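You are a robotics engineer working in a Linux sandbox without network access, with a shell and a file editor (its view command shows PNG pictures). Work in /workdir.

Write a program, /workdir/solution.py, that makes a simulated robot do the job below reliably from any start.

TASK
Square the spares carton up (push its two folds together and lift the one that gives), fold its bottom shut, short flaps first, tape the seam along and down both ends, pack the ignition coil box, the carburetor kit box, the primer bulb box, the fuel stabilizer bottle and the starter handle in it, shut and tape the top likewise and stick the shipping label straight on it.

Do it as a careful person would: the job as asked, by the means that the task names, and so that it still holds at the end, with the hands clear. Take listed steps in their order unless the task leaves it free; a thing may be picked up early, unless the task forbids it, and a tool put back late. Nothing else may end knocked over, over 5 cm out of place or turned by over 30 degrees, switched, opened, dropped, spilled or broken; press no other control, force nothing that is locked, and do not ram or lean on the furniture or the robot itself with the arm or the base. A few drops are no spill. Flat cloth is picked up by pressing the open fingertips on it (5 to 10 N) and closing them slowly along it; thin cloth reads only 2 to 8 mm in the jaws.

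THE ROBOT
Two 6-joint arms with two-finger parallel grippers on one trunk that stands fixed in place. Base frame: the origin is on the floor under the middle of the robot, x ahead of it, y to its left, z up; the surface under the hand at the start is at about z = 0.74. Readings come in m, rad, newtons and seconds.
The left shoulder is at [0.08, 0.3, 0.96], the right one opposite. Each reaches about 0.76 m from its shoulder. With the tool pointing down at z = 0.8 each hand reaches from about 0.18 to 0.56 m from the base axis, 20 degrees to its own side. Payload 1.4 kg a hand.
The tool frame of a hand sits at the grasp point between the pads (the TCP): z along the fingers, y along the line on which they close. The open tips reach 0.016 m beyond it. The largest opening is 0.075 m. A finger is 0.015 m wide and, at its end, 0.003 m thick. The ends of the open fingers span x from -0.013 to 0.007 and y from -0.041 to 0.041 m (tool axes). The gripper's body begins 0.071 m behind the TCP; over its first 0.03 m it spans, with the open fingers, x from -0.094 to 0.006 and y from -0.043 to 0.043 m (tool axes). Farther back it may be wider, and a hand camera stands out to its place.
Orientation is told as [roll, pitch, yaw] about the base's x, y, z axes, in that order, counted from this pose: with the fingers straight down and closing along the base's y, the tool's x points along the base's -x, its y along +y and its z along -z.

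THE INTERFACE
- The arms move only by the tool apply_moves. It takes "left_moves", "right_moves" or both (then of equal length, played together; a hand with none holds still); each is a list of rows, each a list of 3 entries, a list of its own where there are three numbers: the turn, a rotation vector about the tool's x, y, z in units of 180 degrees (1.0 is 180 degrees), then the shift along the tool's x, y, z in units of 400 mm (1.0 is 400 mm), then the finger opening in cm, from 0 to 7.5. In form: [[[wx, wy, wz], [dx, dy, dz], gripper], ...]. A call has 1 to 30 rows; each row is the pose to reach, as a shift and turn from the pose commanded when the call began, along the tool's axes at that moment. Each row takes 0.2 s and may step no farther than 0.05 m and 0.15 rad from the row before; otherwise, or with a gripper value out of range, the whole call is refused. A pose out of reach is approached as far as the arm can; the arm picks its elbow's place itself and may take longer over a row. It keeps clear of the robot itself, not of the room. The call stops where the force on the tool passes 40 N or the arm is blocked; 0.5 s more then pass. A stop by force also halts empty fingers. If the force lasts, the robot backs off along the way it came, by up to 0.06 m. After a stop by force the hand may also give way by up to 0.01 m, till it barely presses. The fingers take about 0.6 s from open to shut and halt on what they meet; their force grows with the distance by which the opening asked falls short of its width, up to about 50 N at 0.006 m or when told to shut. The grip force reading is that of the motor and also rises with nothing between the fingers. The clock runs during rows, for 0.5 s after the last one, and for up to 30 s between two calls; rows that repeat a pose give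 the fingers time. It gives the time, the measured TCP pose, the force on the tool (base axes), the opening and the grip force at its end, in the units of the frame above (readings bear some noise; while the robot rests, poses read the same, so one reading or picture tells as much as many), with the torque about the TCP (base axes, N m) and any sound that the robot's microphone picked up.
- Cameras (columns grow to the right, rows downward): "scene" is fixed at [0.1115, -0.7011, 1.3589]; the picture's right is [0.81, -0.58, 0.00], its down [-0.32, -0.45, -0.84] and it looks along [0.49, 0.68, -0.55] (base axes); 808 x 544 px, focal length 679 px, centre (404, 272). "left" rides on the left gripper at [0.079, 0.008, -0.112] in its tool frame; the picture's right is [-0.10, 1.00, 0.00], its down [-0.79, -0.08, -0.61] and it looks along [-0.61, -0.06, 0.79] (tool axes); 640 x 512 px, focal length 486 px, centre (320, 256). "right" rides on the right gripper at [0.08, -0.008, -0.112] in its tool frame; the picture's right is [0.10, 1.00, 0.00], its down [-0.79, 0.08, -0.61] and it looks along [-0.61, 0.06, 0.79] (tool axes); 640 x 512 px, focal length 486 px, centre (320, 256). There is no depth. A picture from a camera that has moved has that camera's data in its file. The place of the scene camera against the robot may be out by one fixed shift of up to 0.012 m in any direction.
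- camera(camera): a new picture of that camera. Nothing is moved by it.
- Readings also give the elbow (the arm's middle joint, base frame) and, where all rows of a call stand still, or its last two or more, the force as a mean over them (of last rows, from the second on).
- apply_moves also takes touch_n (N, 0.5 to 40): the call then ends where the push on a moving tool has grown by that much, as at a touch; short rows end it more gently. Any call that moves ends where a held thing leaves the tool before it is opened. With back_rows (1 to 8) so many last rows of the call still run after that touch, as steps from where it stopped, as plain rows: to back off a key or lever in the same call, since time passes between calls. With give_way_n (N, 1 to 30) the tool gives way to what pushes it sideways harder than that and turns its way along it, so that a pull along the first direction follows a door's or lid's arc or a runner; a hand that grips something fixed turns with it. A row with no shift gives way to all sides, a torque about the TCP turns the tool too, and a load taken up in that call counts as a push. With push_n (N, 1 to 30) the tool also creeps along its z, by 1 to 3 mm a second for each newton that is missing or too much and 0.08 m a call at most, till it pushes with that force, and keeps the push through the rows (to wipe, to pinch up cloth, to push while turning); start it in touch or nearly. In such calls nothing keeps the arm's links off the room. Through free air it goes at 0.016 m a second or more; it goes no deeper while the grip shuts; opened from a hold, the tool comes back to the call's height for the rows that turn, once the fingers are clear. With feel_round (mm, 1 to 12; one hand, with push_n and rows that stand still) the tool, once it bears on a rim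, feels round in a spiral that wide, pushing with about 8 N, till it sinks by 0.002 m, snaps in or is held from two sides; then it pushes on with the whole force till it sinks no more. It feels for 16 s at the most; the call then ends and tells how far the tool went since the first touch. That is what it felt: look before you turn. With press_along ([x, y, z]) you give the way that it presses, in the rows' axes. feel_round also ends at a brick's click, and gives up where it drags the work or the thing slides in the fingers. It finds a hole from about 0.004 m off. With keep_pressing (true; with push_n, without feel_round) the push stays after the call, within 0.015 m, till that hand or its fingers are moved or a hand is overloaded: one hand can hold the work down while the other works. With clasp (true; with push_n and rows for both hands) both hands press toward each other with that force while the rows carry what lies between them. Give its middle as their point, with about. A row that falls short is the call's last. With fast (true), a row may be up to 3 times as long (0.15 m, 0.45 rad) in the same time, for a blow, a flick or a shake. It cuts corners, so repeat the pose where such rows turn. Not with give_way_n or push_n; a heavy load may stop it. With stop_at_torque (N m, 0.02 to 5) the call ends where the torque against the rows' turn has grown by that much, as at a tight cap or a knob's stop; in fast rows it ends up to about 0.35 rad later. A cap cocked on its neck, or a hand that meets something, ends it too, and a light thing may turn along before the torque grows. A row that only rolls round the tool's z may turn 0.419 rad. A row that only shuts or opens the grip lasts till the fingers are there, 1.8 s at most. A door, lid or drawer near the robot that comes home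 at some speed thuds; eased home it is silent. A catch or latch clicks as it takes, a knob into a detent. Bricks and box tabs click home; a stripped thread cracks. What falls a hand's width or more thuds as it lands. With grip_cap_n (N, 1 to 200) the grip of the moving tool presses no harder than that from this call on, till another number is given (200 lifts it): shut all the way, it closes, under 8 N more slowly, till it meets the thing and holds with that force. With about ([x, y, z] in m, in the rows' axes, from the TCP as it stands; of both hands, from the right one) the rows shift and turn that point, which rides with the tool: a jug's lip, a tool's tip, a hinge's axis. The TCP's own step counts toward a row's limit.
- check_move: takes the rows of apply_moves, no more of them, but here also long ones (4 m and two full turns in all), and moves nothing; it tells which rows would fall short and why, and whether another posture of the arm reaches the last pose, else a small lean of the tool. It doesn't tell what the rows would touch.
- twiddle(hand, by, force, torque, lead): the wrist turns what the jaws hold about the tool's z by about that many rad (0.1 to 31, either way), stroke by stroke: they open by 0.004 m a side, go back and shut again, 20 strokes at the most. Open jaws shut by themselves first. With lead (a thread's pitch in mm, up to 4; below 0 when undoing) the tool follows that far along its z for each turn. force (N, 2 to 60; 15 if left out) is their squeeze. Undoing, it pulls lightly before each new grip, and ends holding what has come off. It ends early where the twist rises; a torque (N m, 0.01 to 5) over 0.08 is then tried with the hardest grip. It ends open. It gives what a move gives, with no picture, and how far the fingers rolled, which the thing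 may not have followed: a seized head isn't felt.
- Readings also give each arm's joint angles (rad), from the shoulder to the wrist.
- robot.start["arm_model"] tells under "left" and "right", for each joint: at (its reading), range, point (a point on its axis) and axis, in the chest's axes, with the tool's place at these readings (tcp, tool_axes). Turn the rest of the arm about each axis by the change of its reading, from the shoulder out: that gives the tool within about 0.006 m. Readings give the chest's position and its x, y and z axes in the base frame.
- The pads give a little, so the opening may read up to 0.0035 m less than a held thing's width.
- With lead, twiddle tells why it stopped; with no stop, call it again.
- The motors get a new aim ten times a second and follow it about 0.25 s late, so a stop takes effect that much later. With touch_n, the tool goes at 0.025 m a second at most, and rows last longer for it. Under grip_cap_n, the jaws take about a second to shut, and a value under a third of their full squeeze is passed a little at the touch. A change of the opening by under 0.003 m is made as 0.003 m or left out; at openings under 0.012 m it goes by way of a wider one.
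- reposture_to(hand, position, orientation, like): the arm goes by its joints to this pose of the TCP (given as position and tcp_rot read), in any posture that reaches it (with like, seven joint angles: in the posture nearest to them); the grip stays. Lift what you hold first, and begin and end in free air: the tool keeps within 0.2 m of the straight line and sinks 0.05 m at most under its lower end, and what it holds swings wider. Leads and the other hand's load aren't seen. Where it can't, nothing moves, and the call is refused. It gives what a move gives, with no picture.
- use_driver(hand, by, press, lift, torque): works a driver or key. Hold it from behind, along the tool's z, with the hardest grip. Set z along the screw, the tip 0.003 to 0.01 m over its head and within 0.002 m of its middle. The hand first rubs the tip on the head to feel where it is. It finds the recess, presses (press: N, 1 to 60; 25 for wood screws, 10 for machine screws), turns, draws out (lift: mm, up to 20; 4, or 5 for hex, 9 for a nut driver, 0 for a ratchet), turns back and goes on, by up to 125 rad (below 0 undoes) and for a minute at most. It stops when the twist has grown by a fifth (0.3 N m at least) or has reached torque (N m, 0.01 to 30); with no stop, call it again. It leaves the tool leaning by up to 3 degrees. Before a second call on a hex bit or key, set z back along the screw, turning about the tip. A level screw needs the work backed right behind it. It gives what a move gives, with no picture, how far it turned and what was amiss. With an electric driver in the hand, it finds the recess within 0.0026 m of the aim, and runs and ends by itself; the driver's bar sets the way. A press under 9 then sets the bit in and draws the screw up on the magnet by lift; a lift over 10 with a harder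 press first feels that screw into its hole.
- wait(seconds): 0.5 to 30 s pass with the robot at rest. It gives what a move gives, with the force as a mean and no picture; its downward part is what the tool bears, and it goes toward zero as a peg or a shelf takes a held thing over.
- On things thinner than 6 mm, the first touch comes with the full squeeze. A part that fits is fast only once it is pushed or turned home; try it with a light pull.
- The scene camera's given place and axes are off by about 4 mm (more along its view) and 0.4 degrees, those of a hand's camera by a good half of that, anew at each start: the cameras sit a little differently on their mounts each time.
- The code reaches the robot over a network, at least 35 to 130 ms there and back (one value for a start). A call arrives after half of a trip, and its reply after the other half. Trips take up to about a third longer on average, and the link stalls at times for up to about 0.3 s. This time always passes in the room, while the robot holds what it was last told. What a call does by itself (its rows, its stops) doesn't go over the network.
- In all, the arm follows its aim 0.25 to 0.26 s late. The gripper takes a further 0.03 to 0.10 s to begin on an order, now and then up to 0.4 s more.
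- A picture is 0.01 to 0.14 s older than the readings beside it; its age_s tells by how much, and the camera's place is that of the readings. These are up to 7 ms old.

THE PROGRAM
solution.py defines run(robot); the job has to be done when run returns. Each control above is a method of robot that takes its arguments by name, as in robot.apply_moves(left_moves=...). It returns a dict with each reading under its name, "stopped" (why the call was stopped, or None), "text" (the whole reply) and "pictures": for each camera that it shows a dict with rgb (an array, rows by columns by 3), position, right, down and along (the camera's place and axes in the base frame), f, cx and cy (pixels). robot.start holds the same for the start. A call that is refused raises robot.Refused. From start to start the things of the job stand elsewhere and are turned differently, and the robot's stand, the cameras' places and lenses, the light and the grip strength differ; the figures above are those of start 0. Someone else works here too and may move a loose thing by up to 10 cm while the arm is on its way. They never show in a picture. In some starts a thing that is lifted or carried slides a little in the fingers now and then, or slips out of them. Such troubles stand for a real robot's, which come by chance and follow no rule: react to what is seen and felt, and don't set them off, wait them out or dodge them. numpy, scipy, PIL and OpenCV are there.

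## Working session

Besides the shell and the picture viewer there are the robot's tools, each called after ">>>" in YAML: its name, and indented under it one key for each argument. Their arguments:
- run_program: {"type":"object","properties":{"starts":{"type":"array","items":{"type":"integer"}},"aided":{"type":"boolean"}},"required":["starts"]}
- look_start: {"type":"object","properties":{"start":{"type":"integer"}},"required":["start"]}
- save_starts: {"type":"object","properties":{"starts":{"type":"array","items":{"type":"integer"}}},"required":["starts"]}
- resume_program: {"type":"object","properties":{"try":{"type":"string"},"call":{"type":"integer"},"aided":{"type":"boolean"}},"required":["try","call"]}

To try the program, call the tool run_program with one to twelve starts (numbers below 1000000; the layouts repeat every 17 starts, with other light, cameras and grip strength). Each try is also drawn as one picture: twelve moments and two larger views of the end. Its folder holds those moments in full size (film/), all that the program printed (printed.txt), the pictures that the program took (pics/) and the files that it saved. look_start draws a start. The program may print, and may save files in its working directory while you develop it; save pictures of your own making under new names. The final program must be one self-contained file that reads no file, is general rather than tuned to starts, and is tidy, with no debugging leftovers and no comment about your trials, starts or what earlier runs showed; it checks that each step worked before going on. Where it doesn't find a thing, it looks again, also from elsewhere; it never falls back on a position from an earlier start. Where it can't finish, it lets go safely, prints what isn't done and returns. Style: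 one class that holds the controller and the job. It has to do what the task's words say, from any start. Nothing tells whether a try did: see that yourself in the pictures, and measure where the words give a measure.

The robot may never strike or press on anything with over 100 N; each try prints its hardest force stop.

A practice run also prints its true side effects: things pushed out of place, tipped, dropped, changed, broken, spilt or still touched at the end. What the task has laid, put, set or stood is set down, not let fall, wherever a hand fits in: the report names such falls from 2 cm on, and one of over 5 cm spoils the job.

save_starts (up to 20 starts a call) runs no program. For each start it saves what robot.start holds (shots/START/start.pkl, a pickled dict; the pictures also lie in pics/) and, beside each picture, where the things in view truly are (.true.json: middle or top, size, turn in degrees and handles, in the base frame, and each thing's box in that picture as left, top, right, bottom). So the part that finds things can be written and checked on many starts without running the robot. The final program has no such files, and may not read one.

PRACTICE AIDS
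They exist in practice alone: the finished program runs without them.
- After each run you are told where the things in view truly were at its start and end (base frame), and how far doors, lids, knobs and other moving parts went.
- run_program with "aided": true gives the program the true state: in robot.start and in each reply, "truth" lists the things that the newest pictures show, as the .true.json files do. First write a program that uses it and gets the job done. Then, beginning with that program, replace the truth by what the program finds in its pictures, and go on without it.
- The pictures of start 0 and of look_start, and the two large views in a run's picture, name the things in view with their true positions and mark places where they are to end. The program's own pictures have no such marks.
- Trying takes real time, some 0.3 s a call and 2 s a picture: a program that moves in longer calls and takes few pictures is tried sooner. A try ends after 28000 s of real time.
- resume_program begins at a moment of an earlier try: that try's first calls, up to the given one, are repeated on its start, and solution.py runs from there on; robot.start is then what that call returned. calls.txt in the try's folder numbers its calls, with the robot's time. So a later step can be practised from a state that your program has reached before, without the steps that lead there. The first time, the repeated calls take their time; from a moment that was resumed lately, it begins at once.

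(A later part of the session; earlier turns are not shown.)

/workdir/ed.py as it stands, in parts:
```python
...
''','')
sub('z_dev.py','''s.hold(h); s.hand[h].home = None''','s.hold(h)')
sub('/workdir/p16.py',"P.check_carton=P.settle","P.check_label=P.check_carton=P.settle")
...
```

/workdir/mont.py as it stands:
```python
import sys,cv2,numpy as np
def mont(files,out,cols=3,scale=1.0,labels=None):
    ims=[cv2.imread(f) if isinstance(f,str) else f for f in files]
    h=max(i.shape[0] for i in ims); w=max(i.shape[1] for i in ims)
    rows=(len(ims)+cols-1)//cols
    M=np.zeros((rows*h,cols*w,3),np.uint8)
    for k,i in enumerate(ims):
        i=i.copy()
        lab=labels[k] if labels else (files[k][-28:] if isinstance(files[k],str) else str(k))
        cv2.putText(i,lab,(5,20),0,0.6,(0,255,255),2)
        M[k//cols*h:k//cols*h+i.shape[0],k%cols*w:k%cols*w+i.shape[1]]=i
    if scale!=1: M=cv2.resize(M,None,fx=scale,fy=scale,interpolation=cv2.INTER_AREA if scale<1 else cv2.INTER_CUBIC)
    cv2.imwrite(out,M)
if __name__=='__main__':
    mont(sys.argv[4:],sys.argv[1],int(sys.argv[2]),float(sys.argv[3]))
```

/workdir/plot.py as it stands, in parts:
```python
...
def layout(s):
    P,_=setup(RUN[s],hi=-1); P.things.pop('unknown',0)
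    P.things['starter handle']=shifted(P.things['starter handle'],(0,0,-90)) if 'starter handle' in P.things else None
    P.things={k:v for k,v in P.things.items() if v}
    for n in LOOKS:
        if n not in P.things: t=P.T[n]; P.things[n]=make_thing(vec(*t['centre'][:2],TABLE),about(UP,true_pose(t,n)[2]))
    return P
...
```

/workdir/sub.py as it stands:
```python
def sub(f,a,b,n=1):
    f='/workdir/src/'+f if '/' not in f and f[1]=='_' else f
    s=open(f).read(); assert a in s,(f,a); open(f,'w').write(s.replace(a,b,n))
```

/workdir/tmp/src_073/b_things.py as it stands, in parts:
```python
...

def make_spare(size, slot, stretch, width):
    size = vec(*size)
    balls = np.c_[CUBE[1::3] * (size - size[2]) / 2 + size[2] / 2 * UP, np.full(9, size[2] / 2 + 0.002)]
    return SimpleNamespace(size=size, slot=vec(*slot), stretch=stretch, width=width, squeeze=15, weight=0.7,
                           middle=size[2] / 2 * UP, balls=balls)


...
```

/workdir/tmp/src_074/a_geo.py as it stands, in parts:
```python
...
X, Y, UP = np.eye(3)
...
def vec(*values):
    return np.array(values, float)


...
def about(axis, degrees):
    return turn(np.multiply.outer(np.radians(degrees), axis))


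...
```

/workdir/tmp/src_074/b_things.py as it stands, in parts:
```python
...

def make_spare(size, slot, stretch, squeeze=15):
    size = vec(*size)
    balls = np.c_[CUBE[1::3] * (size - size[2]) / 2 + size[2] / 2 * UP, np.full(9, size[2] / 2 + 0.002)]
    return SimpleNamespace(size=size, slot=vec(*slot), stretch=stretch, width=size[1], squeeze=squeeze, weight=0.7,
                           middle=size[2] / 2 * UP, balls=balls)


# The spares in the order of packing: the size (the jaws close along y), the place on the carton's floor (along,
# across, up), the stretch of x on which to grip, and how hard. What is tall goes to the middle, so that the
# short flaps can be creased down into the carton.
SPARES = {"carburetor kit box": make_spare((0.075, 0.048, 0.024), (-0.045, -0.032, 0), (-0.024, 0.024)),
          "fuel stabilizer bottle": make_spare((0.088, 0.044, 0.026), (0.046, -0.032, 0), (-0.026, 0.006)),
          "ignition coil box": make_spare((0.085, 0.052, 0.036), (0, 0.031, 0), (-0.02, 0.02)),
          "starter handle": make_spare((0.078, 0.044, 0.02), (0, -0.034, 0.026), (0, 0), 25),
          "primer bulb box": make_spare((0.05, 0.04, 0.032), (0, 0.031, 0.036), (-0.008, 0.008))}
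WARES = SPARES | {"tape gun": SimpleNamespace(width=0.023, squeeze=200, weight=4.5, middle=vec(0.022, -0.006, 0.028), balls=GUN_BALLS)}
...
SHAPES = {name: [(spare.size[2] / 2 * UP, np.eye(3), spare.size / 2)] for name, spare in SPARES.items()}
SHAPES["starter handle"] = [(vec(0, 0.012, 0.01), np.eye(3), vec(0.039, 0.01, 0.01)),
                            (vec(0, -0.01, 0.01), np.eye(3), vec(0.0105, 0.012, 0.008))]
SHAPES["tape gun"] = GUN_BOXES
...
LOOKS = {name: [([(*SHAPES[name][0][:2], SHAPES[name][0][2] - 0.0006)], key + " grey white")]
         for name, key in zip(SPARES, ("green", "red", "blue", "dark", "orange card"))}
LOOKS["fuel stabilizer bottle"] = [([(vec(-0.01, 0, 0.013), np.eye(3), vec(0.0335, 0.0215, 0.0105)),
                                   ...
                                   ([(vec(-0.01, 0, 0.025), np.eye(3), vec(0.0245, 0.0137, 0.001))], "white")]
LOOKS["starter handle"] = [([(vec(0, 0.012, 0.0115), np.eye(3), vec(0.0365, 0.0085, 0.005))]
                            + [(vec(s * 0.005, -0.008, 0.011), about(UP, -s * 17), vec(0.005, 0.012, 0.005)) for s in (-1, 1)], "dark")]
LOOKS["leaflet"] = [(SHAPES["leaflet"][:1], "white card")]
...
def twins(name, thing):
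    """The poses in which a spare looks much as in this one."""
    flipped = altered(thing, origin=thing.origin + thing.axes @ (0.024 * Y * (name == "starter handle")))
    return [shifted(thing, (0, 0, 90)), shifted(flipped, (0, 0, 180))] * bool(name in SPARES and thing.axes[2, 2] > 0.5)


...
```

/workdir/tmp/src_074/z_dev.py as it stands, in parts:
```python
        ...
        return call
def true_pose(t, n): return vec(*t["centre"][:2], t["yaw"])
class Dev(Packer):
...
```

```bash
cd /workdir && ls runs/074_start1/*.jpg | xargs -n1 basename | tr '\n' ' '; echo; cat tp.py | head -30; cat p21.py | head -40
```

```text
s01_handover_scene.jpg s02_alone_scene.jpg s03_over_scene.jpg s04_bent_scene.jpg s05_bent_scene.jpg s06_bent_scene.jpg s07_held_scene.jpg s08_touch_scene.jpg s09_half_scene.jpg s10_bent_scene.jpg s11_packed_left.jpg s11_packed_scene.jpg s12_packed_left.jpg s12_packed_scene.jpg s13_packed_left.jpg s13_packed_scene.jpg s14_packed_left.jpg s14_packed_scene.jpg s15_packed_left.jpg s15_packed_scene.jpg s16_bent_scene.jpg s17_bent_scene.jpg s18_trouble_scene.jpg s19_bent_scene.jpg s20_trouble_scene.jpg s21_bent_scene.jpg s22_trouble_scene.jpg s23_bent_scene.jpg s24_trouble_scene.jpg s25_bent_scene.jpg s26_trouble_scene.jpg s27_bent_scene.jpg s28_trouble_scene.jpg s29_bent_scene.jpg s30_trouble_scene.jpg s31_end_scene.jpg 
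import re,sys,glob
for d in sorted(glob.glob(f'runs/{sys.argv[1]}_start*'),key=lambda x:int(x.split('start')[1])):
    out='';on=False
    for l in open(d+'/log.txt'):
        if l.startswith('== held'): on=True; out+=f"\n{d[9:]} {l.split()[2]}:"
        elif on:
            m=re.search(r'run (\S+) n (\S+) side (\S+) Fn (\S+)',l)
            if m: out+=f" [{1e3*float(m[1]):.0f} n{float(m[2]):.0f} F{float(m[4]):.0f}]"
            m=re.search(r"TEXT (\d+).*heard: ([^']*)",l)
            if m: out+=' '+m[2].replace('rip','r').replace('snap','SNAP'+m[1]).replace(', ',',')
            if 'held tape' in l and 'SNAP' not in out.split('\n')[-1]: x=l.split('[')[1].split(']')[0].split(); out+=" g(%.0f,%.0f,%.0f)"%(1e3*float(x[0]),1e3*float(x[1]),float(x[2]))
            if l.startswith('Trouble'): out+=' !'+l[9:30].strip(); on=False
            if l.startswith('MARK'): on=False; out+=' OK'
    print(out,end='')
print()
"""unfolded top + end walls of the taped carton: p21.py run_start:call ..."""
from p5 import *
import mont
def face(P,pics,o,u,v,n,hu,hv,sc=1500):
    a,b=np.meshgrid(np.arange(-hu,hu,1/sc),np.arange(-hv,hv,1/sc)); W=o+a[...,None]*u+b[...,None]*v; best=None
    for p in pics:
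        px,d=project(p,W); vis=(sample(p.image,px)[...,3]==255).mean(); e=p.eye-o
        q=vis**3*(unit(e)@n)*p.focal/norm(e)
        if best is None or q>best[0]: best=q,sample(p.rgb,px)
    return best[1][:,:,::-1] if best[0]>0 else 0*best[1]
ims=[]
for arg in sys.argv[1:]:
    run,n=arg.split(':'); n=int(n); P,pics=setup(run.replace('_','_start'),n,lo=n-9,rgb=True); c=P.carton
    top,al=seam(c); ac=np.cross(UP,al); h=LENGTH/2+CARD
    row=[face(P,pics,top-h*al-.04*UP,UP,-ac,-al,.04,.06),face(P,pics,top,al,-ac,UP,h,.06),face(P,pics,top+h*al-.04*UP,-UP,-ac,al,.04,.06)]
    im=np.ascontiguousarray(np.hstack(row)); im=cv2.normalize(im,None,0,255,cv2.NORM_MINMAX); cv2.putText(im,arg,(4,14),0,.5,(0,255,255),1); ims.append(im)
mont.mont(ims,'v/a.png',3,1,['']*len(ims))
```

```bash
cd /workdir && cat pv.py; for s in 1 4 10 3; do grep -n "== packed\|move plan.*left" runs/074_start$s/log.txt | tail -10 | cut -c1-90 | grep "move plan"; done; python3 mont.py v/a.png 4 0.7 runs/074_start1/s1[45]_packed_left.jpg runs/074_start1/s17_bent_scene.jpg $(ls runs/074_start4/*packed_left.jpg | tail -2) $(ls runs/074_start10/*packed_left.jpg | tail -2) $(ls runs/074_start3/*packed_left.jpg | tail -1)
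```

```text
"""pv.py cols width  run:call:cam[:x0,y0,x1,y1] ..."""
from p5 import *
ims=[]
for a in sys.argv[3:]:
    run,n,cam,*crop=a.split(':'); it=records(run.replace('_','_start')); next(it)
    d=min((d for d in it if d['source']==cam and abs(d['n']-int(n))<40),key=lambda d:abs(d['n']-int(n)))
    im=cv2.imdecode(d['png'],1)[:,:,::-1].copy()
    if crop: x0,y0,x1,y1=map(int,crop[0].split(',')); im=im[y0:y1,x0:x1]
    w=int(sys.argv[2]); im=cv2.resize(im,(w,w*im.shape[0]//im.shape[1]),interpolation=cv2.INTER_CUBIC if w>im.shape[1] else cv2.INTER_AREA)
    cv2.putText(im,f"{run} #{d['n']}",(4,16),0,.55,(0,255,255),2); ims.append(im)
import mont; mont.mont(ims,'v/a.png',int(sys.argv[1]),1,['']*len(ims))
226:   move plan fuel st left 0.0 0.0 -30.0 -0.009999999999999998 0.0 0.0 1.2
227:   move plan fuel st left 0.0 180.0 -30.0 -0.009999999999999998 0.0 0.0 1.2
233:   move plan fuel st left 0.0 0.0 0.0 -0.026 -14.0 0.0 0.84
251:   move plan ignitio left 0.0 0.0 0.0 0.0 10.0 7.0 0.39
262:   move plan starter left 180.0 180.0 0.0 0.0 -14.0 7.0 0.73
273:   move plan primer  left 0.0 0.0 -15.0 -0.004 14.0 0.0 1.08
257:   move plan fuel st left 0.0 0.0 0.0 -0.026 -14.0 0.0 0.85
268:   move plan ignitio left 0.0 0.0 -40.0 0.02 0.0 0.0 0.91
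269:   move plan ignitio left 0.0 180.0 -40.0 0.009999999999999998 0.0 0.0 0.34
275:   move plan ignitio left 0.0 0.0 0.0 0.009999999999999998 10.0 7.0 0.3
286:   move plan starter left 180.0 180.0 0.0 0.0 -14.0 7.0 0.72
297:   move plan primer  left 0.0 0.0 -15.0 -0.004 14.0 0.0 1.07
233:   move plan carbure left 180.0 180.0 -20.0 -0.024 -14.0 -7.0 0.37
244:   move plan fuel st left 180.0 180.0 0.0 -0.009999999999999998 -14.0 -7.0 0.71
255:   move plan ignitio left 0.0 0.0 -10.0 0.0 10.0 0.0 0.44
266:   move plan starter left 0.0 0.0 0.0 0.0 -14.0 0.0 0.73
277:   move plan primer  left 0.0 0.0 -15.0 0.0 14.0 0.0 1.1
221:   move plan fuel st left 180.0 0.0 -10.0 -0.009999999999999998 0.0 0.0 1.27
222:   move plan fuel st left 180.0 0.0 -10.0 -0.009999999999999998 0.0 0.0 1.27
228:   move plan fuel st left 180.0 180.0 0.0 -0.009999999999999998 -14.0 -7.0 0.71
239:   move plan ignitio left 180.0 180.0 -10.0 0.0 10.0 0.0 0.35
250:   move plan starter left 180.0 180.0 0.0 0.0 -14.0 0.0 0.67
261:   move plan primer  left 180.0 180.0 -15.0 0.004 14.0 0.0 0.97
```

View /workdir/v/a.png

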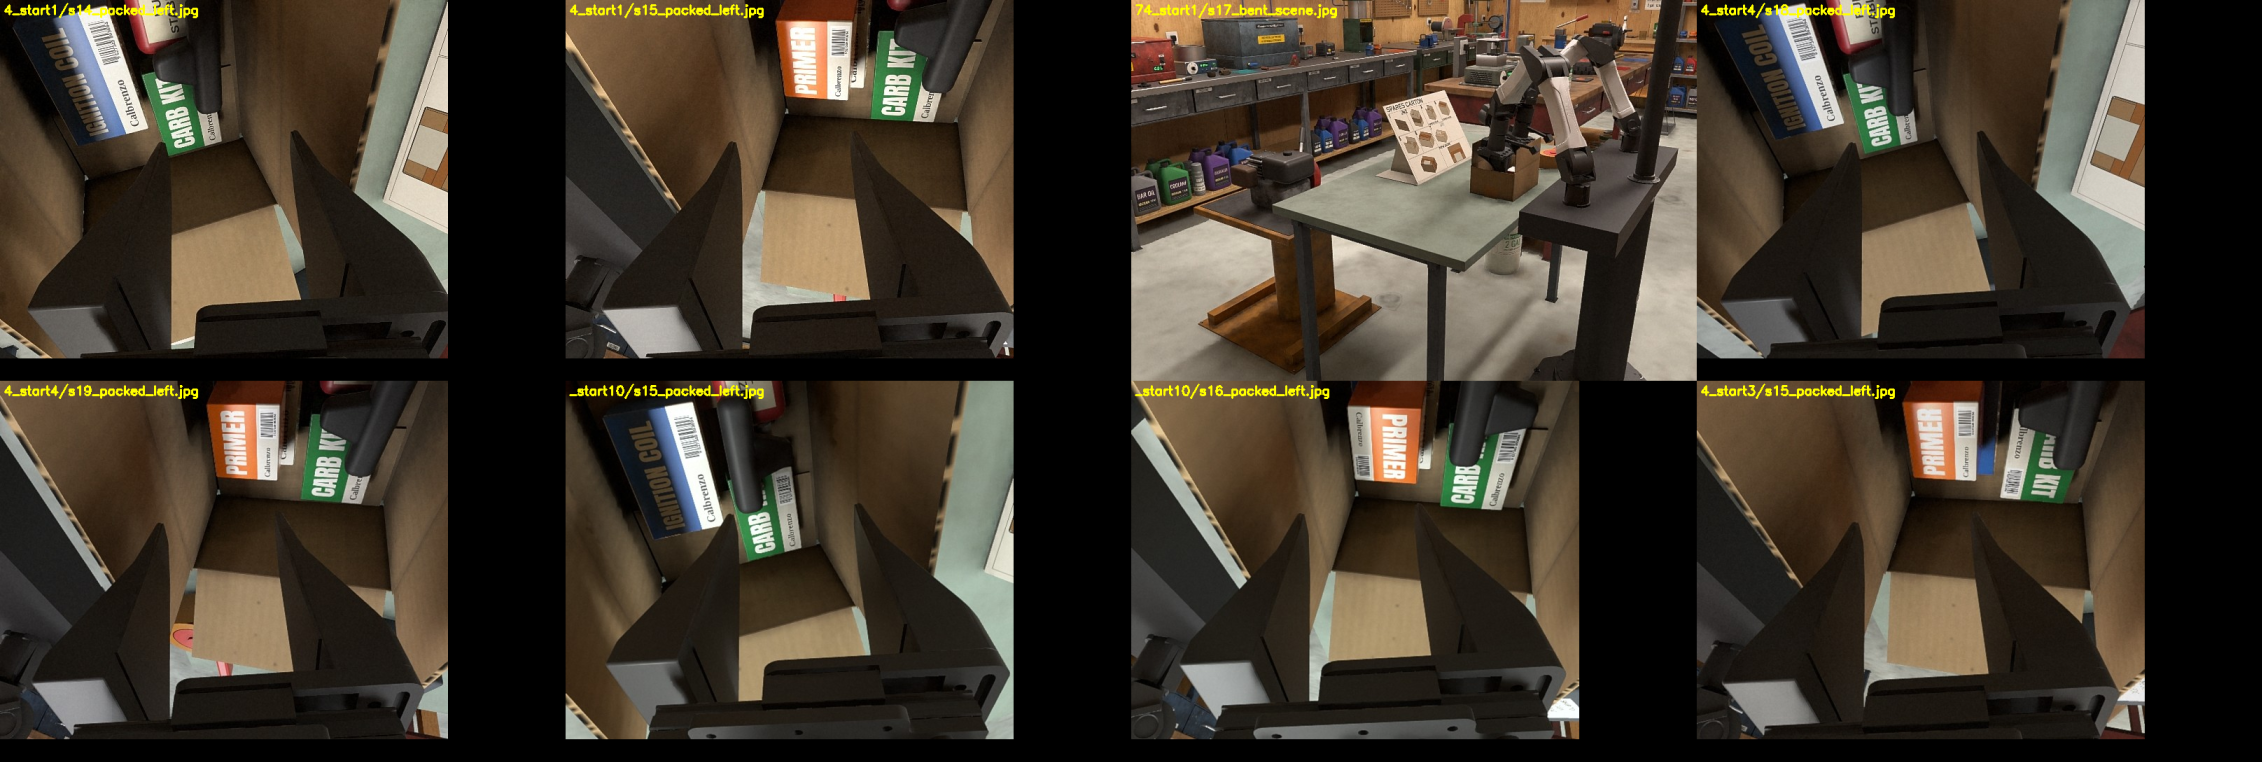

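```bash
cd /workdir && for d in runs/073_start* runs/072_start*; do echo -n "${d:5}: "; awk '/grip starter/{f=1; printf "[G %s %s", $3, $4; next} f&&/ pt /{for(i=1;i<=NF;i++) if($i=="w") printf " -> %s %s] ", $(i+1), $2; f=0} f&&/Trouble/{printf " SLIP] "; f=0}' $d/log.txt; echo; done; grep -n "starter" tmp/src_073/b_things.py | cut -c1-220
```

```text
073_start0: [G 0.0247 9.5 -> 0.0247 t=200.7] [G 0.025 12.6 -> 0.025 t=1176.6] 
073_start1: [G 0.0267 15.4 -> 0.0267 t=228.7] [G 0.0285 1.2 SLIP] [G 0.0276 15.3 -> 0.0276 t=993.7] 
073_start10: [G 0.0262 14.3 SLIP] [G 0.0 41.0 SLIP] [G 0.0 41.9 SLIP] [G 0.0259 13.5 -> 0.0262 t=1120.8] 
073_start11: [G 0.0271 11.8 -> 0.0271 t=196.9] 
073_start13: [G 0.0265 15.6 -> 0.0265 t=1087.4] 
073_start2: [G 0.0277 11.9 -> 0.0277 t=1021.6] 
073_start3: [G 0.0263 12.9 -> 0.0263 t=231.8] 
073_start4: [G 0.0267 10.5 -> 0.0264 t=226.2] [G 0.0261 10.1 -> 0.0261 t=1344.0] 
073_start6: [G 0.0272 12.6 -> 0.0272 t=1106.1] 
073_start7: [G 0.0 39.9 SLIP] [G 0.0274 13.1 -> 0.0274 t=244.5] 
073_start8: [G 0.026 11.6 -> 0.0262 t=196.8] [G 0.0267 9.2 SLIP] 
073_start9: [G 0.025 13.1 -> 0.0244 t=941.0] 
072_start0: 
072_start13: 
072_start3: 
072_start5: [G 0.0269 14.1 -> 0.0269 t=186.6] [G 0.0278 13.5 -> 0.0278 t=930.0] 
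072_start8: [G 0.0265 12.2 -> 0.0265 t=190.9] 
072_start9: 
43:          "starter handle": make_spare((0.044, 0.078, 0.02), (0, 0.027, 0.036), (-0.01, -0.01), 0.026)}
51:SHAPES["starter handle"] = [(vec(0.012, 0, 0.01), np.eye(3), vec(0.01, 0.039, 0.01)),
70:LOOKS["starter handle"] = [([(vec(0.012, 0, 0.0115), np.eye(3), vec(0.0085, 0.0365, 0.005))]
```

```bash
cd /workdir && for s in 1 8 10; do echo "-- $s"; grep -A5 -B1 "grip starter" runs/073_start$s/log.txt | grep -v "^--" | grep -E "grip st|approach|STOP|Trouble|   at |held st" | sed 's/  */ /g' | cut -c1-150 | head -14; done; sed -n 36,46p tmp/src_073/b_things.py; sed -n 51,52p tmp/src_073/b_things.py;  sed -n 70,72p tmp/src_073/b_things.py
```

```text
-- 1
 approach starter 0 -0 mm -0.3 deg -> -0 -1 mm -0.7 deg dz 1 1.0 66
 grip starter 0.0267 15.4
 held starter #102 [-0.0008 0.0027 0.0655] 0.94 51
 held starter #104 [-0.0008 0.0037 -0.6797] 0.94 51
 STOP 590 ['stopped in row 2 (left hand): the force on the tool passed its limit at 41 N (the readings are from after the stop); the commanded pose is
 grip starter 0.0285 1.2
Trouble: the starter handle has slipped out of the left hand
 at check_holds:738 < play:780 < play:2133 < move:807 < nudge:824 #592
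 approach starter -6 -1 mm -0.9 deg -> -2 0 mm -0.4 deg dz 1 0.95 64
 grip starter 0.0276 15.3
 held starter #615 [-0.0043 0.0029 1.1581] 1.0 48
 held starter #617 [ 0.0015 0.0009 -9.1215] 0.81 47
-- 8
 approach starter -2 -2 mm -0.9 deg -> -2 -4 mm -1.0 deg dz -1 0.98 51
 grip starter 0.026 11.6
 held starter #90 [0.0028 0.0012 1.3616] 0.82 11
 held starter #92 [0.0027 0.0006 0.7578] 0.82 11
 approach starter -4 -4 mm 0.0 deg -> -1 -2 mm -0.3 deg dz 1 0.98 47
 grip starter 0.0267 9.2
 held starter #697 [0.0091 0.0033 3.1865] 0.82 11
 STOP 698 ['heard: thud, thud', 'stopped in row 11 (left hand): the held thing left the tool; the commanded pose is now the measured one']
Trouble: the starter handle has slipped out of the left hand
 at check_holds:738 < play:780 < play:2133 < travel:982 < put:1301 #698
-- 10
 approach starter -9 -3 mm 1.1 deg -> -8 -6 mm -0.5 deg dz -2 0.65 48
 grip starter 0.0262 14.3
 held starter #91 [0.0015 0.0008 0.927 ] 0.36 11
 STOP 92 ['stopped in row 14 (left hand): the held thing left the tool; the commanded pose is now the measured one']
Trouble: the starter handle has slipped out of the left hand
 at check_holds:738 < play:780 < play:2133 < travel:982 < put:1301 #92
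 approach starter 5 -10 mm 177.4 deg -> 3 -6 mm -179.9 deg dz -2 0.73 44
 grip starter 0.0 41.0
Trouble: the starter handle wasn't gripped as it should be
 at take:1291 < transfer:1345 < pack:1923 < attempt:2037 #645
 approach starter 6 -10 mm 179.1 deg -> 6 -8 mm 179.8 deg dz -6 0.83 64
 grip starter 0.0 41.9
Trouble: the starter handle wasn't gripped as it should be
 at take:1291 < transfer:1345 < pack:1923 < attempt:2037 #665
# The spares in the order of packing: the size (the jaws close along y), the place on the carton's floor (along,
# across, up), and the stretch of x and the width at which to grip. What is tall goes to the middle, so that the
# short flaps can be creased down into the carton.
SPARES = {"carburetor kit box": make_spare((0.075, 0.048, 0.024), (-0.045, -0.032, 0), (-0.024, 0.024), 0.048),
          "fuel stabilizer bottle": make_spare((0.088, 0.044, 0.026), (0.046, -0.032, 0), (-0.026, 0.006), 0.044),
          "ignition coil box": make_spare((0.085, 0.052, 0.036), (0, 0.031, 0), (-0.02, 0.02), 0.052),
          "primer bulb box": make_spare((0.05, 0.04, 0.032), (0, -0.037, 0.026), (-0.008, 0.008), 0.04),
          "starter handle": make_spare((0.044, 0.078, 0.02), (0, 0.027, 0.036), (-0.01, -0.01), 0.026)}
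WARES = SPARES | {"tape gun": SimpleNamespace(width=0.023, squeeze=200, weight=4.5, middle=vec(0.022, -0.006, 0.028), balls=GUN_BALLS)}

# The label's feeder has its front toward -y, and the label juts out over it.
SHAPES["starter handle"] = [(vec(0.012, 0, 0.01), np.eye(3), vec(0.01, 0.039, 0.01)),
                            (vec(-0.01, 0, 0.01), np.eye(3), vec(0.012, 0.0105, 0.008))]
LOOKS["starter handle"] = [([(vec(0.012, 0, 0.0115), np.eye(3), vec(0.0085, 0.0365, 0.005))]
                            + [(vec(-0.008, s * 0.005, 0.011), about(UP, s * 17), vec(0.012, 0.005, 0.005)) for s in (-1, 1)], "dark")]
LOOKS["leaflet"] = [(SHAPES["leaflet"][:1], "white card")]
```

```bash
cd /workdir && python3 - <<'E'
from sub import sub
sub('b_things.py','''def make_spare(size, slot, stretch, squeeze=15):''','''def make_spare(size, slot, stretch, width):''')
sub('b_things.py','''width=size[1], squeeze=squeeze, weight=0.7,''','''width=width, squeeze=15, weight=0.7,''')
sub('b_things.py','''across, up), the stretch of x on which to grip, and how hard. What''','''across, up), and the stretch of x and the width at which to grip. What''')
sub('b_things.py','''(-0.024, 0.024)),''','''(-0.024, 0.024), 0.048),''')
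sub('b_things.py','''(-0.026, 0.006)),''','''(-0.026, 0.006), 0.044),''')
sub('b_things.py','''(0, 0.031, 0), (-0.02, 0.02)),
          "starter handle": make_spare((0.078, 0.044, 0.02), (0, -0.034, 0.026), (0, 0), 25),
          "primer bulb box": make_spare((0.05, 0.04, 0.032), (0, 0.031, 0.036), (-0.008, 0.008))}''','''(0, 0.031, 0), (-0.02, 0.02), 0.052),
          "primer bulb box": make_spare((0.05, 0.04, 0.032), (0, -0.037, 0.026), (-0.008, 0.008), 0.04),
          "starter handle": make_spare((0.044, 0.078, 0.02), (0, 0.027, 0.036), (0.01, 0.01), 0.026)}''')
sub('b_things.py','''[(vec(0, 0.012, 0.01), np.eye(3), vec(0.039, 0.01, 0.01)),
                            (vec(0, -0.01, 0.01), np.eye(3), vec(0.0105, 0.012, 0.008))]''','''[(vec(-0.012, 0, 0.01), np.eye(3), vec(0.01, 0.039, 0.01)),
                            (vec(0.01, 0, 0.01), np.eye(3), vec(0.012, 0.0105, 0.008))]''')
sub('b_things.py','''("green", "red", "blue", "dark", "orange card")''','''("green", "red", "blue", "orange card", "dark")''')
sub('b_things.py','''[([(vec(0, 0.012, 0.0115), np.eye(3), vec(0.0365, 0.0085, 0.005))]
                            + [(vec(s * 0.005, -0.008, 0.011), about(UP, -s * 17), vec(0.005, 0.012, 0.005)) for s in (-1, 1)], "dark")]''','''[([(vec(-0.012, 0, 0.0115), np.eye(3), vec(0.0085, 0.0365, 0.005))]
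                            + [(vec(0.008, s * 0.005, 0.011), about(UP, -s * 17), vec(0.012, 0.005, 0.005)) for s in (-1, 1)], "dark")]''')
sub('b_things.py','''(0.024 * Y * (name == "starter handle"))''','''(-0.024 * X * (name == "starter handle"))''')
sub('z_dev.py','''def true_pose(t, n): return vec(*t["centre"][:2], t["yaw"])''','''def true_pose(t, n): return vec(*t["centre"][:2], t["yaw"] - 90 * (n == "starter handle"))''')
E
sed -i "s/(0,0,-90)) if 'starter/(0,0,180)) if 'starter/" plot.py; python3 tp.py 074 | sed 's/ n-\?[0-9]* F/F/g; s/\[//g; s/\]//g' | cut -c1-330
```

```text
start1 #315: g(-1,1,-0) r -159F5 r -154F5 -149F5 -142F4 -128F2 -87F-1 -64F2 r -38F5 r -15F5 -14F5 r,r 21F4 r 55F4 r,r 90F4 137F-1 153F2 r 158F4 SNAP342 OK
start3 #287: g(-0,0,3) r -159F6 -158F5 r -150F5 -147F4 -131F3 r -91F-1 r -74F2 -60F3 r -34F4 r -21F4 -20F4 r,r 11F4 r,r 41F3 r 74F4 85F2 99F2 r 139F-2 158F2 r SNAP315 OK
start3 #713: g(-5,1,1) r -159F6 -155F5 -151F5 r -146F4 -139F3 -128F2 -96F1 r -78F3 r -65F4 r -44F6 r -20F6 -19F5 r 14F4 r,r 46F4 r,r 79F5 r 94F5 112F3 148F0 r 158F4 SNAP742 OK
start4 #271: g(1,-0,0) r -159F5 r -151F4 -144F4 -129F2 -87F-0 SNAP284,r -69F2 r -48F5 r -17F4 -15F4 r,r 18F4 r 53F4 r,r 88F3 118F-1 151F-1 r 158F2 r SNAP298 !the tape has a gap, o
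start4 #339: g(3,1,4) r -159F6 r -148F5 -135F3 -99F-1 -80F2 r -63F3 r -38F5 r -16F5 -15F5 r,r 20F5 r,r 56F6 r 92F6 137F1 148F3 158F4 r SNAP369 OK
start5 #308: g(-0,1,1) r -159F5 -159F5 -154F5 r -153F5 -147F4 -144F4 -128F2 -90F-1 r -72F2 r -58F4 r -29F4 -18F4 r -16F4 r 15F4 r 47F3 r 82F5 r 98F3 142F-0 158F2 r SNAP338 OK
start5 #722: g(1,0,4) r -159F5 -155F5 -153F5 r -146F4 -142F3 -138F3 -126F2 r -90F-0 r -73F2 r -60F4 r -35F4 r -20F4 -18F4 r 14F4 r,r 47F2 r 81F3 r 99F3 146F-1 158F-3 SNAP750,r,SNAP750,r SNAP754 OK
start6 #297: g(1,1,3) r -159F5 -158F5 -151F5 r -146F4 -141F3 -134F3 -115F1 r -78F2 r -64F4 r -43F5 r -20F4 -19F4 r 11F5 r,r 43F5 r,r 74F4 87F4 101F2 139F-1 158F3 SNAP325,r SNAP329 OK
start6 #759: g(3,-0,3) r -159F6 -156F5 r -151F5 -146F4 -144F4 -137F3 -119F2 r -85F1 r -67F4 r -50F6 r -23F6 -22F6 r 8F6 r 34F4 r,r 63F6 r 83F4 r 94F4 104F2 132F-1 157F2 r SNAP791 OK
start7 #315: g(2,1,2) r -159F5 -156F5 r -148F5 -143F4 -136F3 -105F-0 r -81F2 r -62F3 r -36F5 r -17F5 -16F5 r 17F5 r 50F4 r 83F6 r 98F3 139F-0 158F3 r SNAP343 OK
start7 #753: g(-0,1,3) r -159F6 -159F5 -153F5 r -150F4 -144F4 -141F3 -132F2 -118F1 r -86F1 -72F2 r -60F4 r -36F4 r -23F4 -22F4 r 8F2 r,r 38F2 r 70F4 r 87F4 r 104F3 145F-0 158F4 r SNAP783 OK
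start8 #372: g(-1,0,-1) r -159F6 r -159F5 -158F5 r -152F5 -152F4 -150F4 -143F4 -143F3 -140F2 -116F-0 r -76F2 r -63F4 r -42F4 r -22F5 -20F5 r,r 9F5 r,r 38F4 r 67F2 r 84F4 r 96F2 139F-1 158F2 r SNAP406 !the tape has a gap, o
start8 #452: g(-2,-1,5) r -159F6 -154F5 r -150F5 -147F4 -138F3 -124F1 -87F-1 r -69F2 r -51F4 r -19F4 -18F4 15F4 49F5 SNAP474 83F5 115F3 150F2 r 158F4 SNAP479 !the tape has a gap, o
start8 #527: g(-1,1,3) r -159F6 -156F5 r -148F4 -142F3 -130F2 -92F-1 r -75F2 r -61F4 r -36F4 r -18F4 -17F4 r 16F4 r,r 50F4 r 85F4 104F3 148F-1 158F4 SNAP553,r SNAP557 !the tape has a gap, o
start8 #597: g(1,1,3) r -159F6 -157F5 r -151F4 -147F4 -145F3 -131F2 -94F-2 r -77F1 r -63F2 r -38F3 r -18F2 -17F2 r 16F2 r 49F2 r 85F4 119F2 155F0 SNAP623,r SNAP627 !the tape has a gap, o
start8 #684: g(-3,-0,2) r -159F6 r -151F5 -145F4 -143F3 -129F2 -91F-2 r -72F1 r -55F4 r -22F4 -21F4 r 14F4 r 49F4 r 86F6 r 118F3 156F1 r r,SNAP711 OK
start8 #1085: g(-7,0,2) r -159F5 -155F5 -150F5 -144F4 -135F2 -117F0 r -91F1 r -77F3 r -65F4 r -44F4 r -20F4 -19F4 r 16F4 r,r 49F1 r 82F3 99F2 131F-1 154F1 SNAP1114,r SNAP1118 OK
start10 #358: g(2,-2,6) r -159F5 -155F5 r -153F5 -145F4 -139F3 -128F2 r -89F-1 r -72F2 -58F4 r -29F4 -19F4 r -18F4 r 13F4 r 46F4 r 80F5 r 96F3 138F-1 154F3 r SNAP386 OK
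start10 #802: g(1,-3,5) r -159F5 -158F5 r -149F5 -144F4 -139F3 -130F2 r -109F-0 r -81F2 r -66F3 r -46F4 r -20F4 r -18F4 r 17F3 r 51F3 r 86F4 r 110F4 148F1 r 158F5 r,SNAP830 OK
start11 #277: g(-2,1,-2) r -159F5 -157F5 -151F4 r -147F4 -146F3 -138F3 -131F2 r -114F1 r -80F2 r -64F4 r -41F4 r -17F4 -14F4 r,r 20F3 r 55F4 r 92F4 143F-1 158F2 r SNAP306 OK
start11 #673: g(3,1,2) r -159F5 r -148F5 -134F3 -107F-0 -83F2 -67F2 SNAP687,r -49F4 r -19F5 r -17F4 r 14F3 r 46F1 r 81F4 100F2 132F-2 r 145F1 156F2 r SNAP701 !the tape has a gap, o
start11 #751: g(2,1,2) r -159F5 -153F4 -144F4 -134F2 -114F-0 r -83F1 r -72F2 -59F3 r -36F3 r -22F1 -21F1 r 11F2 r 44F2 r 79F2 97F1 137F-2 152F0 SNAP779,r 158F1 r SNAP781 !the tape has a gap, o
start11 #828: g(1,1,1) r -159F5 -151F5 r -144F4 -132F3 -98F0 r -79F4 r -63F5 r -36F6 r -16F5 -15F5 r 19F4 r 54F4 r 140F3 SNAP852 155F2 r SNAP854 !the tape has a gap, o
start11 #902: g(-0,1,2) !the tape didn't stick
start14 #318: g(2,1,3) r -158F5 r -147F4 -126F2 -85F-0 -69F2 SNAP331,r -51F4 r -17F4 -16F4 r,r 19F5 r,r 55F4 r,r 90F3 119F2 143F0 154F2 r SNAP347 !the tape gun has slip
start14 #378: !the tape gun has slip
start14 #411: g(4,-2,4) r -153F6 -121F4 r -72F1 r -49F6 r -15F7 -15F7 r,r 22F7 r 57F8 r 90F7 130F2 145F3 153F3 r 155F5 SNAP437 OK
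start14 #853: g(3,-0,2) r -159F5 r -152F5 -146F4 -136F3 -116F0 -75F1 r -58F4 r -29F4 -19F5 -18F5 r,r 13F4 r 47F4 r 79F4 r 93F3 129F-0 154F2 r SNAP880 OK
start16 #228: g(1,-0,4) r -159F6 -154F5 r -150F5 -145F4 -138F3 -115F0 r -75F1 r -59F4 r -29F5 r -17F5 -16F5 r,r 17F5 r 50F4 r 82F5 r 96F4 135F0 151F2 r 158F4 r SNAP257 OK
start16 #671: g(4,0,4) r -159F6 -156F5 r -148F4 -140F3 -120F1 -78F1 r -59F2 r -31F4 -19F4 -17F4 r 16F2 r 50F3 r 83F4 r 99F2 138F-0 155F1 r SNAP698 !the tape has a gap, o
start16 #743: g(-0,-2,8) !the tape didn't stick
start16 #803: g(1,-1,6) r -159F6 -153F5 r -147F4 -138F4 -119F2 -81F2 r -63F4 r -40F6 r -18F6 -17F6 r 16F5 r 48F5 r 80F5 r 94F3 132F-1 150F2 r 158F3 r SNAP831 OK
```

```bash
cd /workdir && for s in 4 8 11 16; do echo "-- $s"; grep -B3 -A2 "Trouble: the tape has" runs/074_start$s/log.txt | grep -E "find carton|== trouble" | sed 's/  */ /g' | cut -c1-170; done; python3 p21.py 074_4:316 074_4:387 074_8:427 074_8:500 074_8:573 074_8:645 074_8:730 074_11:725 074_11:802 074_11:876 074_16:718 074_16:850 074_14:455 074_5:770 074_6:345
```

```text
-- 4
 find carton #316 1 -4 -1 mm -0.5 deg sk 90/90 0.89 266 | 1 -3 -1 mm -0.4 deg sk 91/90 0.74 232
== trouble #317 at [ 0.427 -0.015 0.864] x -27.6 z [ 0. -0. -1.] skew 90 bot [90 94 90 94] top [1 ? ? 0]
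-- 8
 find carton #427 -4 -2 -1 mm -1.3 deg sk 89/87 0.92 221 | -4 -1 -1 mm -0.9 deg sk 88/87 0.88 263
== trouble #428 at [ 0.435 -0.022 0.864] x -27.7 z [-0. 0. -1.] skew 87 bot [90 91 90 95] top [1 ? 0 0]
 find carton #500 -4 -0 -1 mm -1.2 deg sk 88/87 0.94 275 | -4 -0 -1 mm -1.1 deg sk 88/87 0.90 298
== trouble #501 at [ 0.44 -0.025 0.864] x -27.8 z [-0. 0. -1.] skew 87 bot [90 91 90 95] top [? ? ? 0]
 find carton #573 -4 -0 -1 mm -0.8 deg sk 88/87 0.92 271 | -4 -0 -1 mm -0.8 deg sk 88/87 0.86 296
== trouble #574 at [ 0.444 -0.027 0.864] x -27.8 z [-0. 0. -1.] skew 87 bot [90 91 90 95] top [? ? ? 0]
 find carton #645 -4 -0 -1 mm -0.3 deg sk 87/87 0.88 280 | -4 -1 -1 mm -0.3 deg sk 87/87 0.85 280
== trouble #646 at [ 0.448 -0.03 0.864] x -27.8 z [-0. 0. -1.] skew 87 bot [90 91 90 95] top [1 ? ? 0]
-- 11
 find carton #725 -12 -1 -0 mm -0.4 deg sk 88/89 0.91 233 | -12 -1 -0 mm -0.5 deg sk 88/89 0.91 185
== trouble #726 at [ 0.436 -0.02 0.79 ] x -31.0 z [-0. 0. 1.] skew 89 bot [90 ? ? ?] top [90 90 90 90]
 find carton #802 -12 -1 -0 mm -0.4 deg sk 88/89 0.90 194 | -12 -1 -0 mm -0.4 deg sk 88/89 0.90 194
== trouble #803 at [ 0.439 -0.022 0.79 ] x -30.6 z [0. 0. 1.] skew 89 bot [90 ? ? ?] top [90 90 90 90]
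 find carton #876 -9 -4 -0 mm 0.4 deg sk 88/89 0.89 189 | -9 -4 -0 mm 0.4 deg sk 88/89 0.89 189
== trouble #877 at [ 0.448 -0.029 0.79 ] x -31.1 z [-0. 0. 1.] skew 89 bot [90 ? ? ?] top [90 90 90 90]
-- 16
 find carton #718 4 0 -0 mm -0.3 deg sk 88/89 0.85 241 | 4 -0 -0 mm -0.2 deg sk 89/89 0.82 222
== trouble #719 at [ 0.425 -0.021 0.79 ] x -30.9 z [-0. -0. 1.] skew 89 bot [90 ? ? ?] top [90 90 90 90]Traceback (most recent call last):
  File "/workdir/p21.py", line 15, in <module>
    row=[face(P,pics,top-h*al-.04*UP,UP,-ac,-al,.04,.06),face(P,pics,top,al,-ac,UP,h,.06),face(P,pics,top+h*al-.04*UP,-UP,-ac,al,.04,.06)]
         ~~~~^^^^^^^^^^^^^^^^^^^^^^^^^^^^^^^^^^^^^^^^^^^
  File "/workdir/p21.py", line 10, in face
    return best[1][:,:,::-1] if best[0]>0 else 0*best[1]
                                ~~~~^^^
TypeError: 'NoneType' object is not subscriptable
```

```bash
cd /workdir && grep -E "MARK taping" runs/074_start{4,8,16,14,5,6}/log.txt | awk '{print $1,$4,$6}' | tr '\n' ';'; python3 p21.py 074_4:316 074_8:427 074_8:500 074_8:573 074_8:645 074_11:725 074_11:802 074_11:876 074_16:718 $(for s in 4 8 16 5 6 14; do grep "MARK taping" runs/074_start$s/log.txt | awk -v s=$s '{print "074_" s ":" $6}'; done | head -9) && echo done
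```

```text
runs/074_start4/log.txt:MARK bottom 388;runs/074_start8/log.txt:MARK bottom 733;runs/074_start8/log.txt:MARK top 1134;runs/074_start16/log.txt:MARK bottom 278;runs/074_start16/log.txt:MARK top 851;runs/074_start14/log.txt:MARK bottom 456;runs/074_start14/log.txt:MARK top 903;runs/074_start5/log.txt:MARK bottom 360;runs/074_start5/log.txt:MARK top 775;runs/074_start6/log.txt:MARK bottom 348;runs/074_start6/log.txt:MARK top 810;done
```

View /workdir/v/a.png

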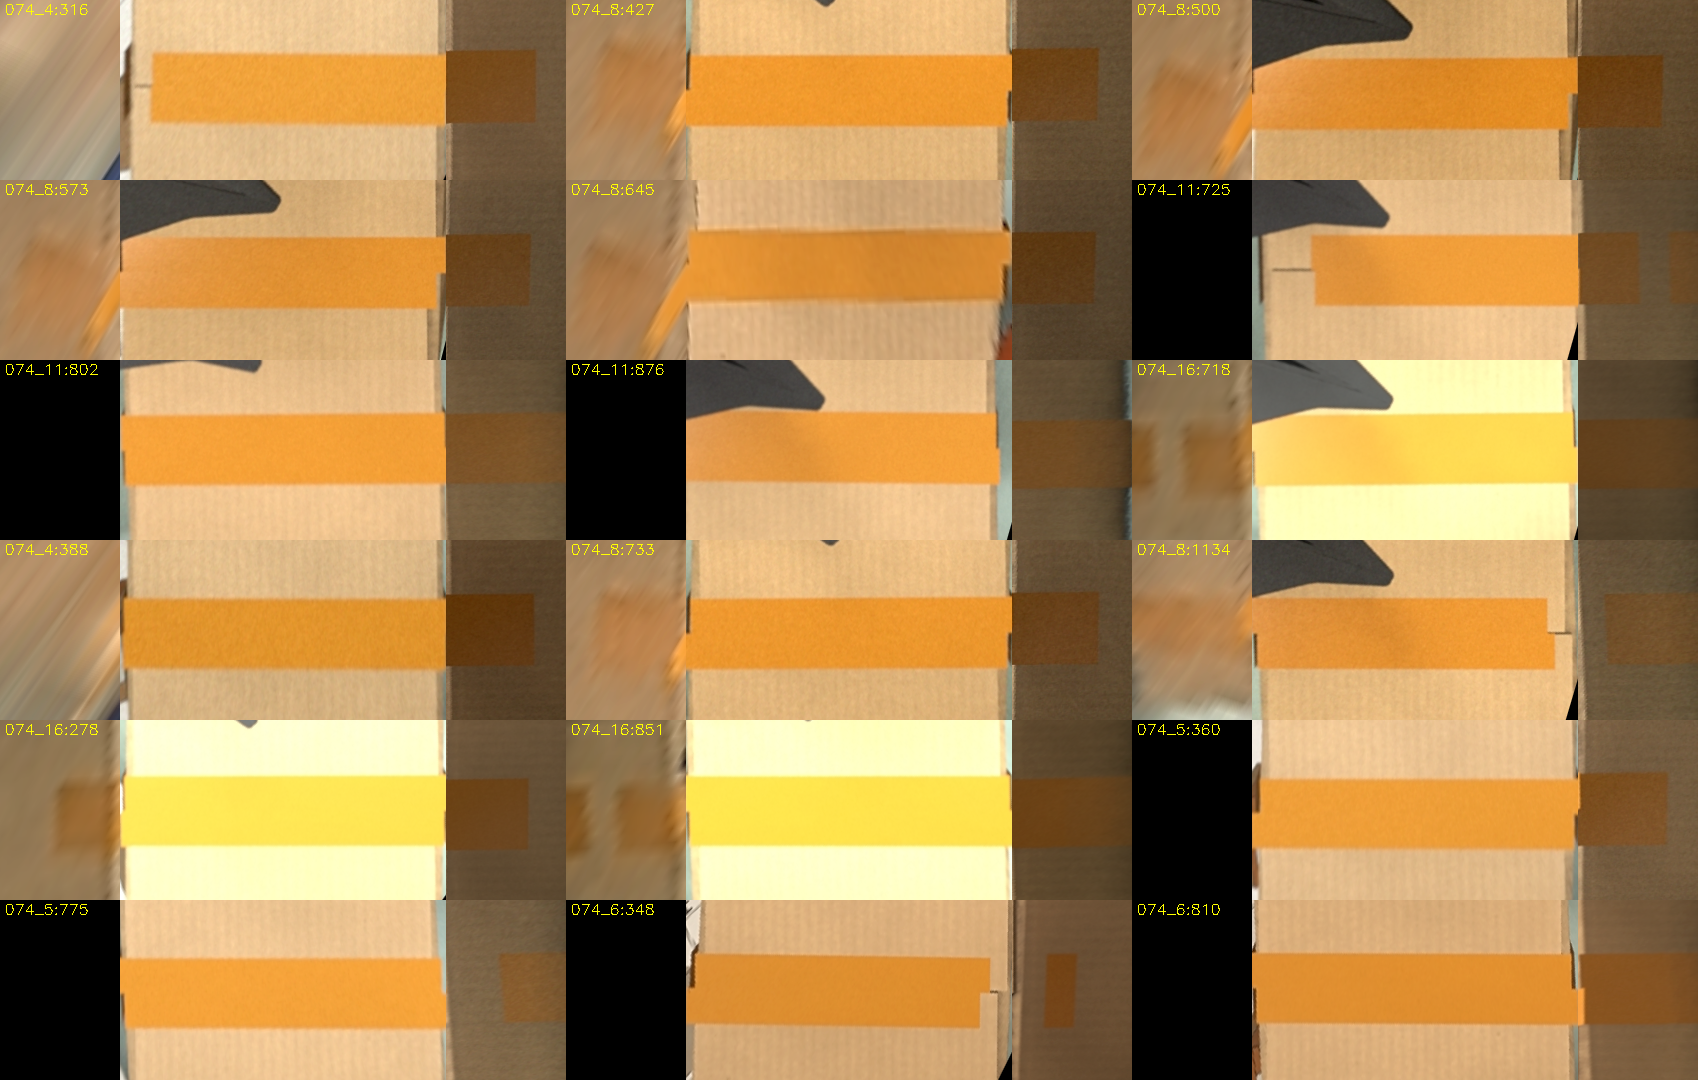

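```bash
cd /workdir; for a in 5:722 6:297 11:673 1:315; do s=${a%:*}; n=${a#*:}; echo "-- $a"; awk -v n="== held #$n" 'index($0,n)==1{f=1} f&&/ run /{printf "%.0f n%.0f s%.0f F%.1f d%.1f | ", 1e3*$3,$5,$7,$9,$11} f&&/MARK|Trouble/{exit}' runs/074_start$s/log.txt; echo; done; cat p23.py | head -30
```

```text
-- 5:722
-159 n-0 s2 F5.4 d0.8 | -155 n-1 s-0 F4.7 d1.9 | -153 n0 s-0 F4.7 d1.9 | -146 n-0 s-2 F4.3 d2.2 | -142 n0 s-2 F3.1 d2.2 | -138 n-0 s-1 F2.6 d2.0 | -126 n-4 s-3 F1.5 d1.6 | -90 n-6 s-0 F-0.1 d0.8 | -73 n-3 s0 F2.3 d0.1 | -60 n-1 s-1 F4.0 d0.5 | -35 n1 s-2 F4.5 d0.5 | -20 n0 s-1 F3.9 d0.5 | -18 n-0 s-2 F3.8 d0.4 | 14 n2 s-1 F3.9 d0.7 | 47 n2 s-3 F2.4 d1.6 | 81 n1 s-1 F3.0 d1.7 | 99 n2 s-2 F2.6 d0.9 | 146 n3 s18 F-1.0 d-0.9 | 158 n-5 s26 F-2.9 d-7.8 | 
-- 6:297
-159 n-0 s4 F5.4 d1.4 | -158 n0 s4 F4.9 d1.9 | -151 n-0 s-1 F4.7 d1.8 | -146 n1 s0 F4.2 d1.7 | -141 n1 s0 F3.3 d1.2 | -134 n0 s-1 F2.7 d1.0 | -115 n-2 s-4 F0.6 d1.9 | -78 n-2 s2 F2.1 d0.3 | -64 n-0 s-0 F4.2 d0.4 | -43 n-0 s-2 F5.1 d0.5 | -20 n1 s-3 F4.4 d0.7 | -19 n1 s-3 F4.4 d0.6 | 11 n1 s-1 F4.7 d0.5 | 43 n1 s-1 F4.8 d0.8 | 74 n1 s-1 F4.3 d1.2 | 87 n0 s0 F4.3 d0.8 | 101 n-0 s-0 F2.4 d0.9 | 139 n0 s8 F-0.8 d0.7 | 158 n-2 s5 F3.2 d0.5 | 
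-- 11:673
-159 n0 s1 F5.1 d-0.9 | -148 n-1 s-0 F4.6 d0.9 | -134 n-0 s-2 F3.1 d0.7 | -107 n-3 s-1 F-0.1 d1.3 | -83 n-1 s3 F2.5 d0.3 | -67 n-2 s-0 F2.2 d0.2 | -49 n0 s-2 F4.1 d0.3 | -19 n1 s-0 F4.8 d0.4 | -17 n0 s-0 F4.5 d0.3 | 14 n1 s-3 F2.6 d0.9 | 46 n1 s-5 F0.9 d2.0 | 81 n-0 s-1 F4.3 d0.7 | 100 n0 s-3 F1.8 d0.7 | 132 n1 s7 F-1.6 d-1.3 | 145 n-5 s4 F1.3 d-0.4 | 156 n-6 s3 F2.0 d-0.4 | 
-- 1:315
-159 n-0 s3 F5.4 d1.2 | -154 n0 s-0 F4.8 d2.8 | -149 n0 s-0 F4.6 d2.4 | -142 n0 s-0 F3.7 d2.0 | -128 n-5 s-2 F1.6 d1.6 | -87 n-6 s2 F-0.9 d0.7 | -64 n-5 s1 F2.4 d-0.3 | -38 n-0 s-1 F4.9 d0.2 | -15 n0 s-2 F4.7 d0.2 | -14 n0 s-2 F4.9 d0.2 | 21 n2 s-4 F4.1 d0.4 | 55 n1 s-3 F4.0 d0.8 | 90 n0 s-1 F3.9 d0.8 | 137 n-3 s6 F-0.6 d-0.3 | 153 n-4 s4 F2.1 d-0.1 | 158 n-2 s-0 F3.7 d-0.4 | 
from p22 import *
def states(run):
    f=open(f'/workdir/runs/{run}/states.pkl','rb')
    try:
        while True: yield pickle.load(f)
    except EOFError: pass
for s in (0,1,2,6,8,9,10,11,13):
    run=f'073_start{s}'; L=open(f'runs/{run}/log.txt').read(); P,_=setup(run,100,hi=-1); out=''
    want={int(m[2]):m[1] for m in re.finditer(r"== (touch|half) #(\d+)",L)}
    for n,b in states(run):
        if n in want:
            k=want.pop(n); P.__dict__.update(pickle.loads(b))
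            if 'tape gun' not in P.seen: out+=f' | {n} {k} -'; continue
            p,R=P.aim('right'); place,axes=GUN_GRASP; g=make_thing(p-R@axes.T@place,R@axes.T); G=true_gun(P,P.seen['tape gun'],g); c=P.true_carton()
            top,al=seam(c); d=G.origin+G.axes@ROLLER-top; ac=np.cross(UP,al)
            out+=f" | {n} {k} {(1e3*vec(d@al,d@ac,d[2])).round(0)} ax({np.degrees(G.axes[:,2]@al):.0f},{np.degrees(G.axes[2,2]):.0f})"
    print(s,out)
```

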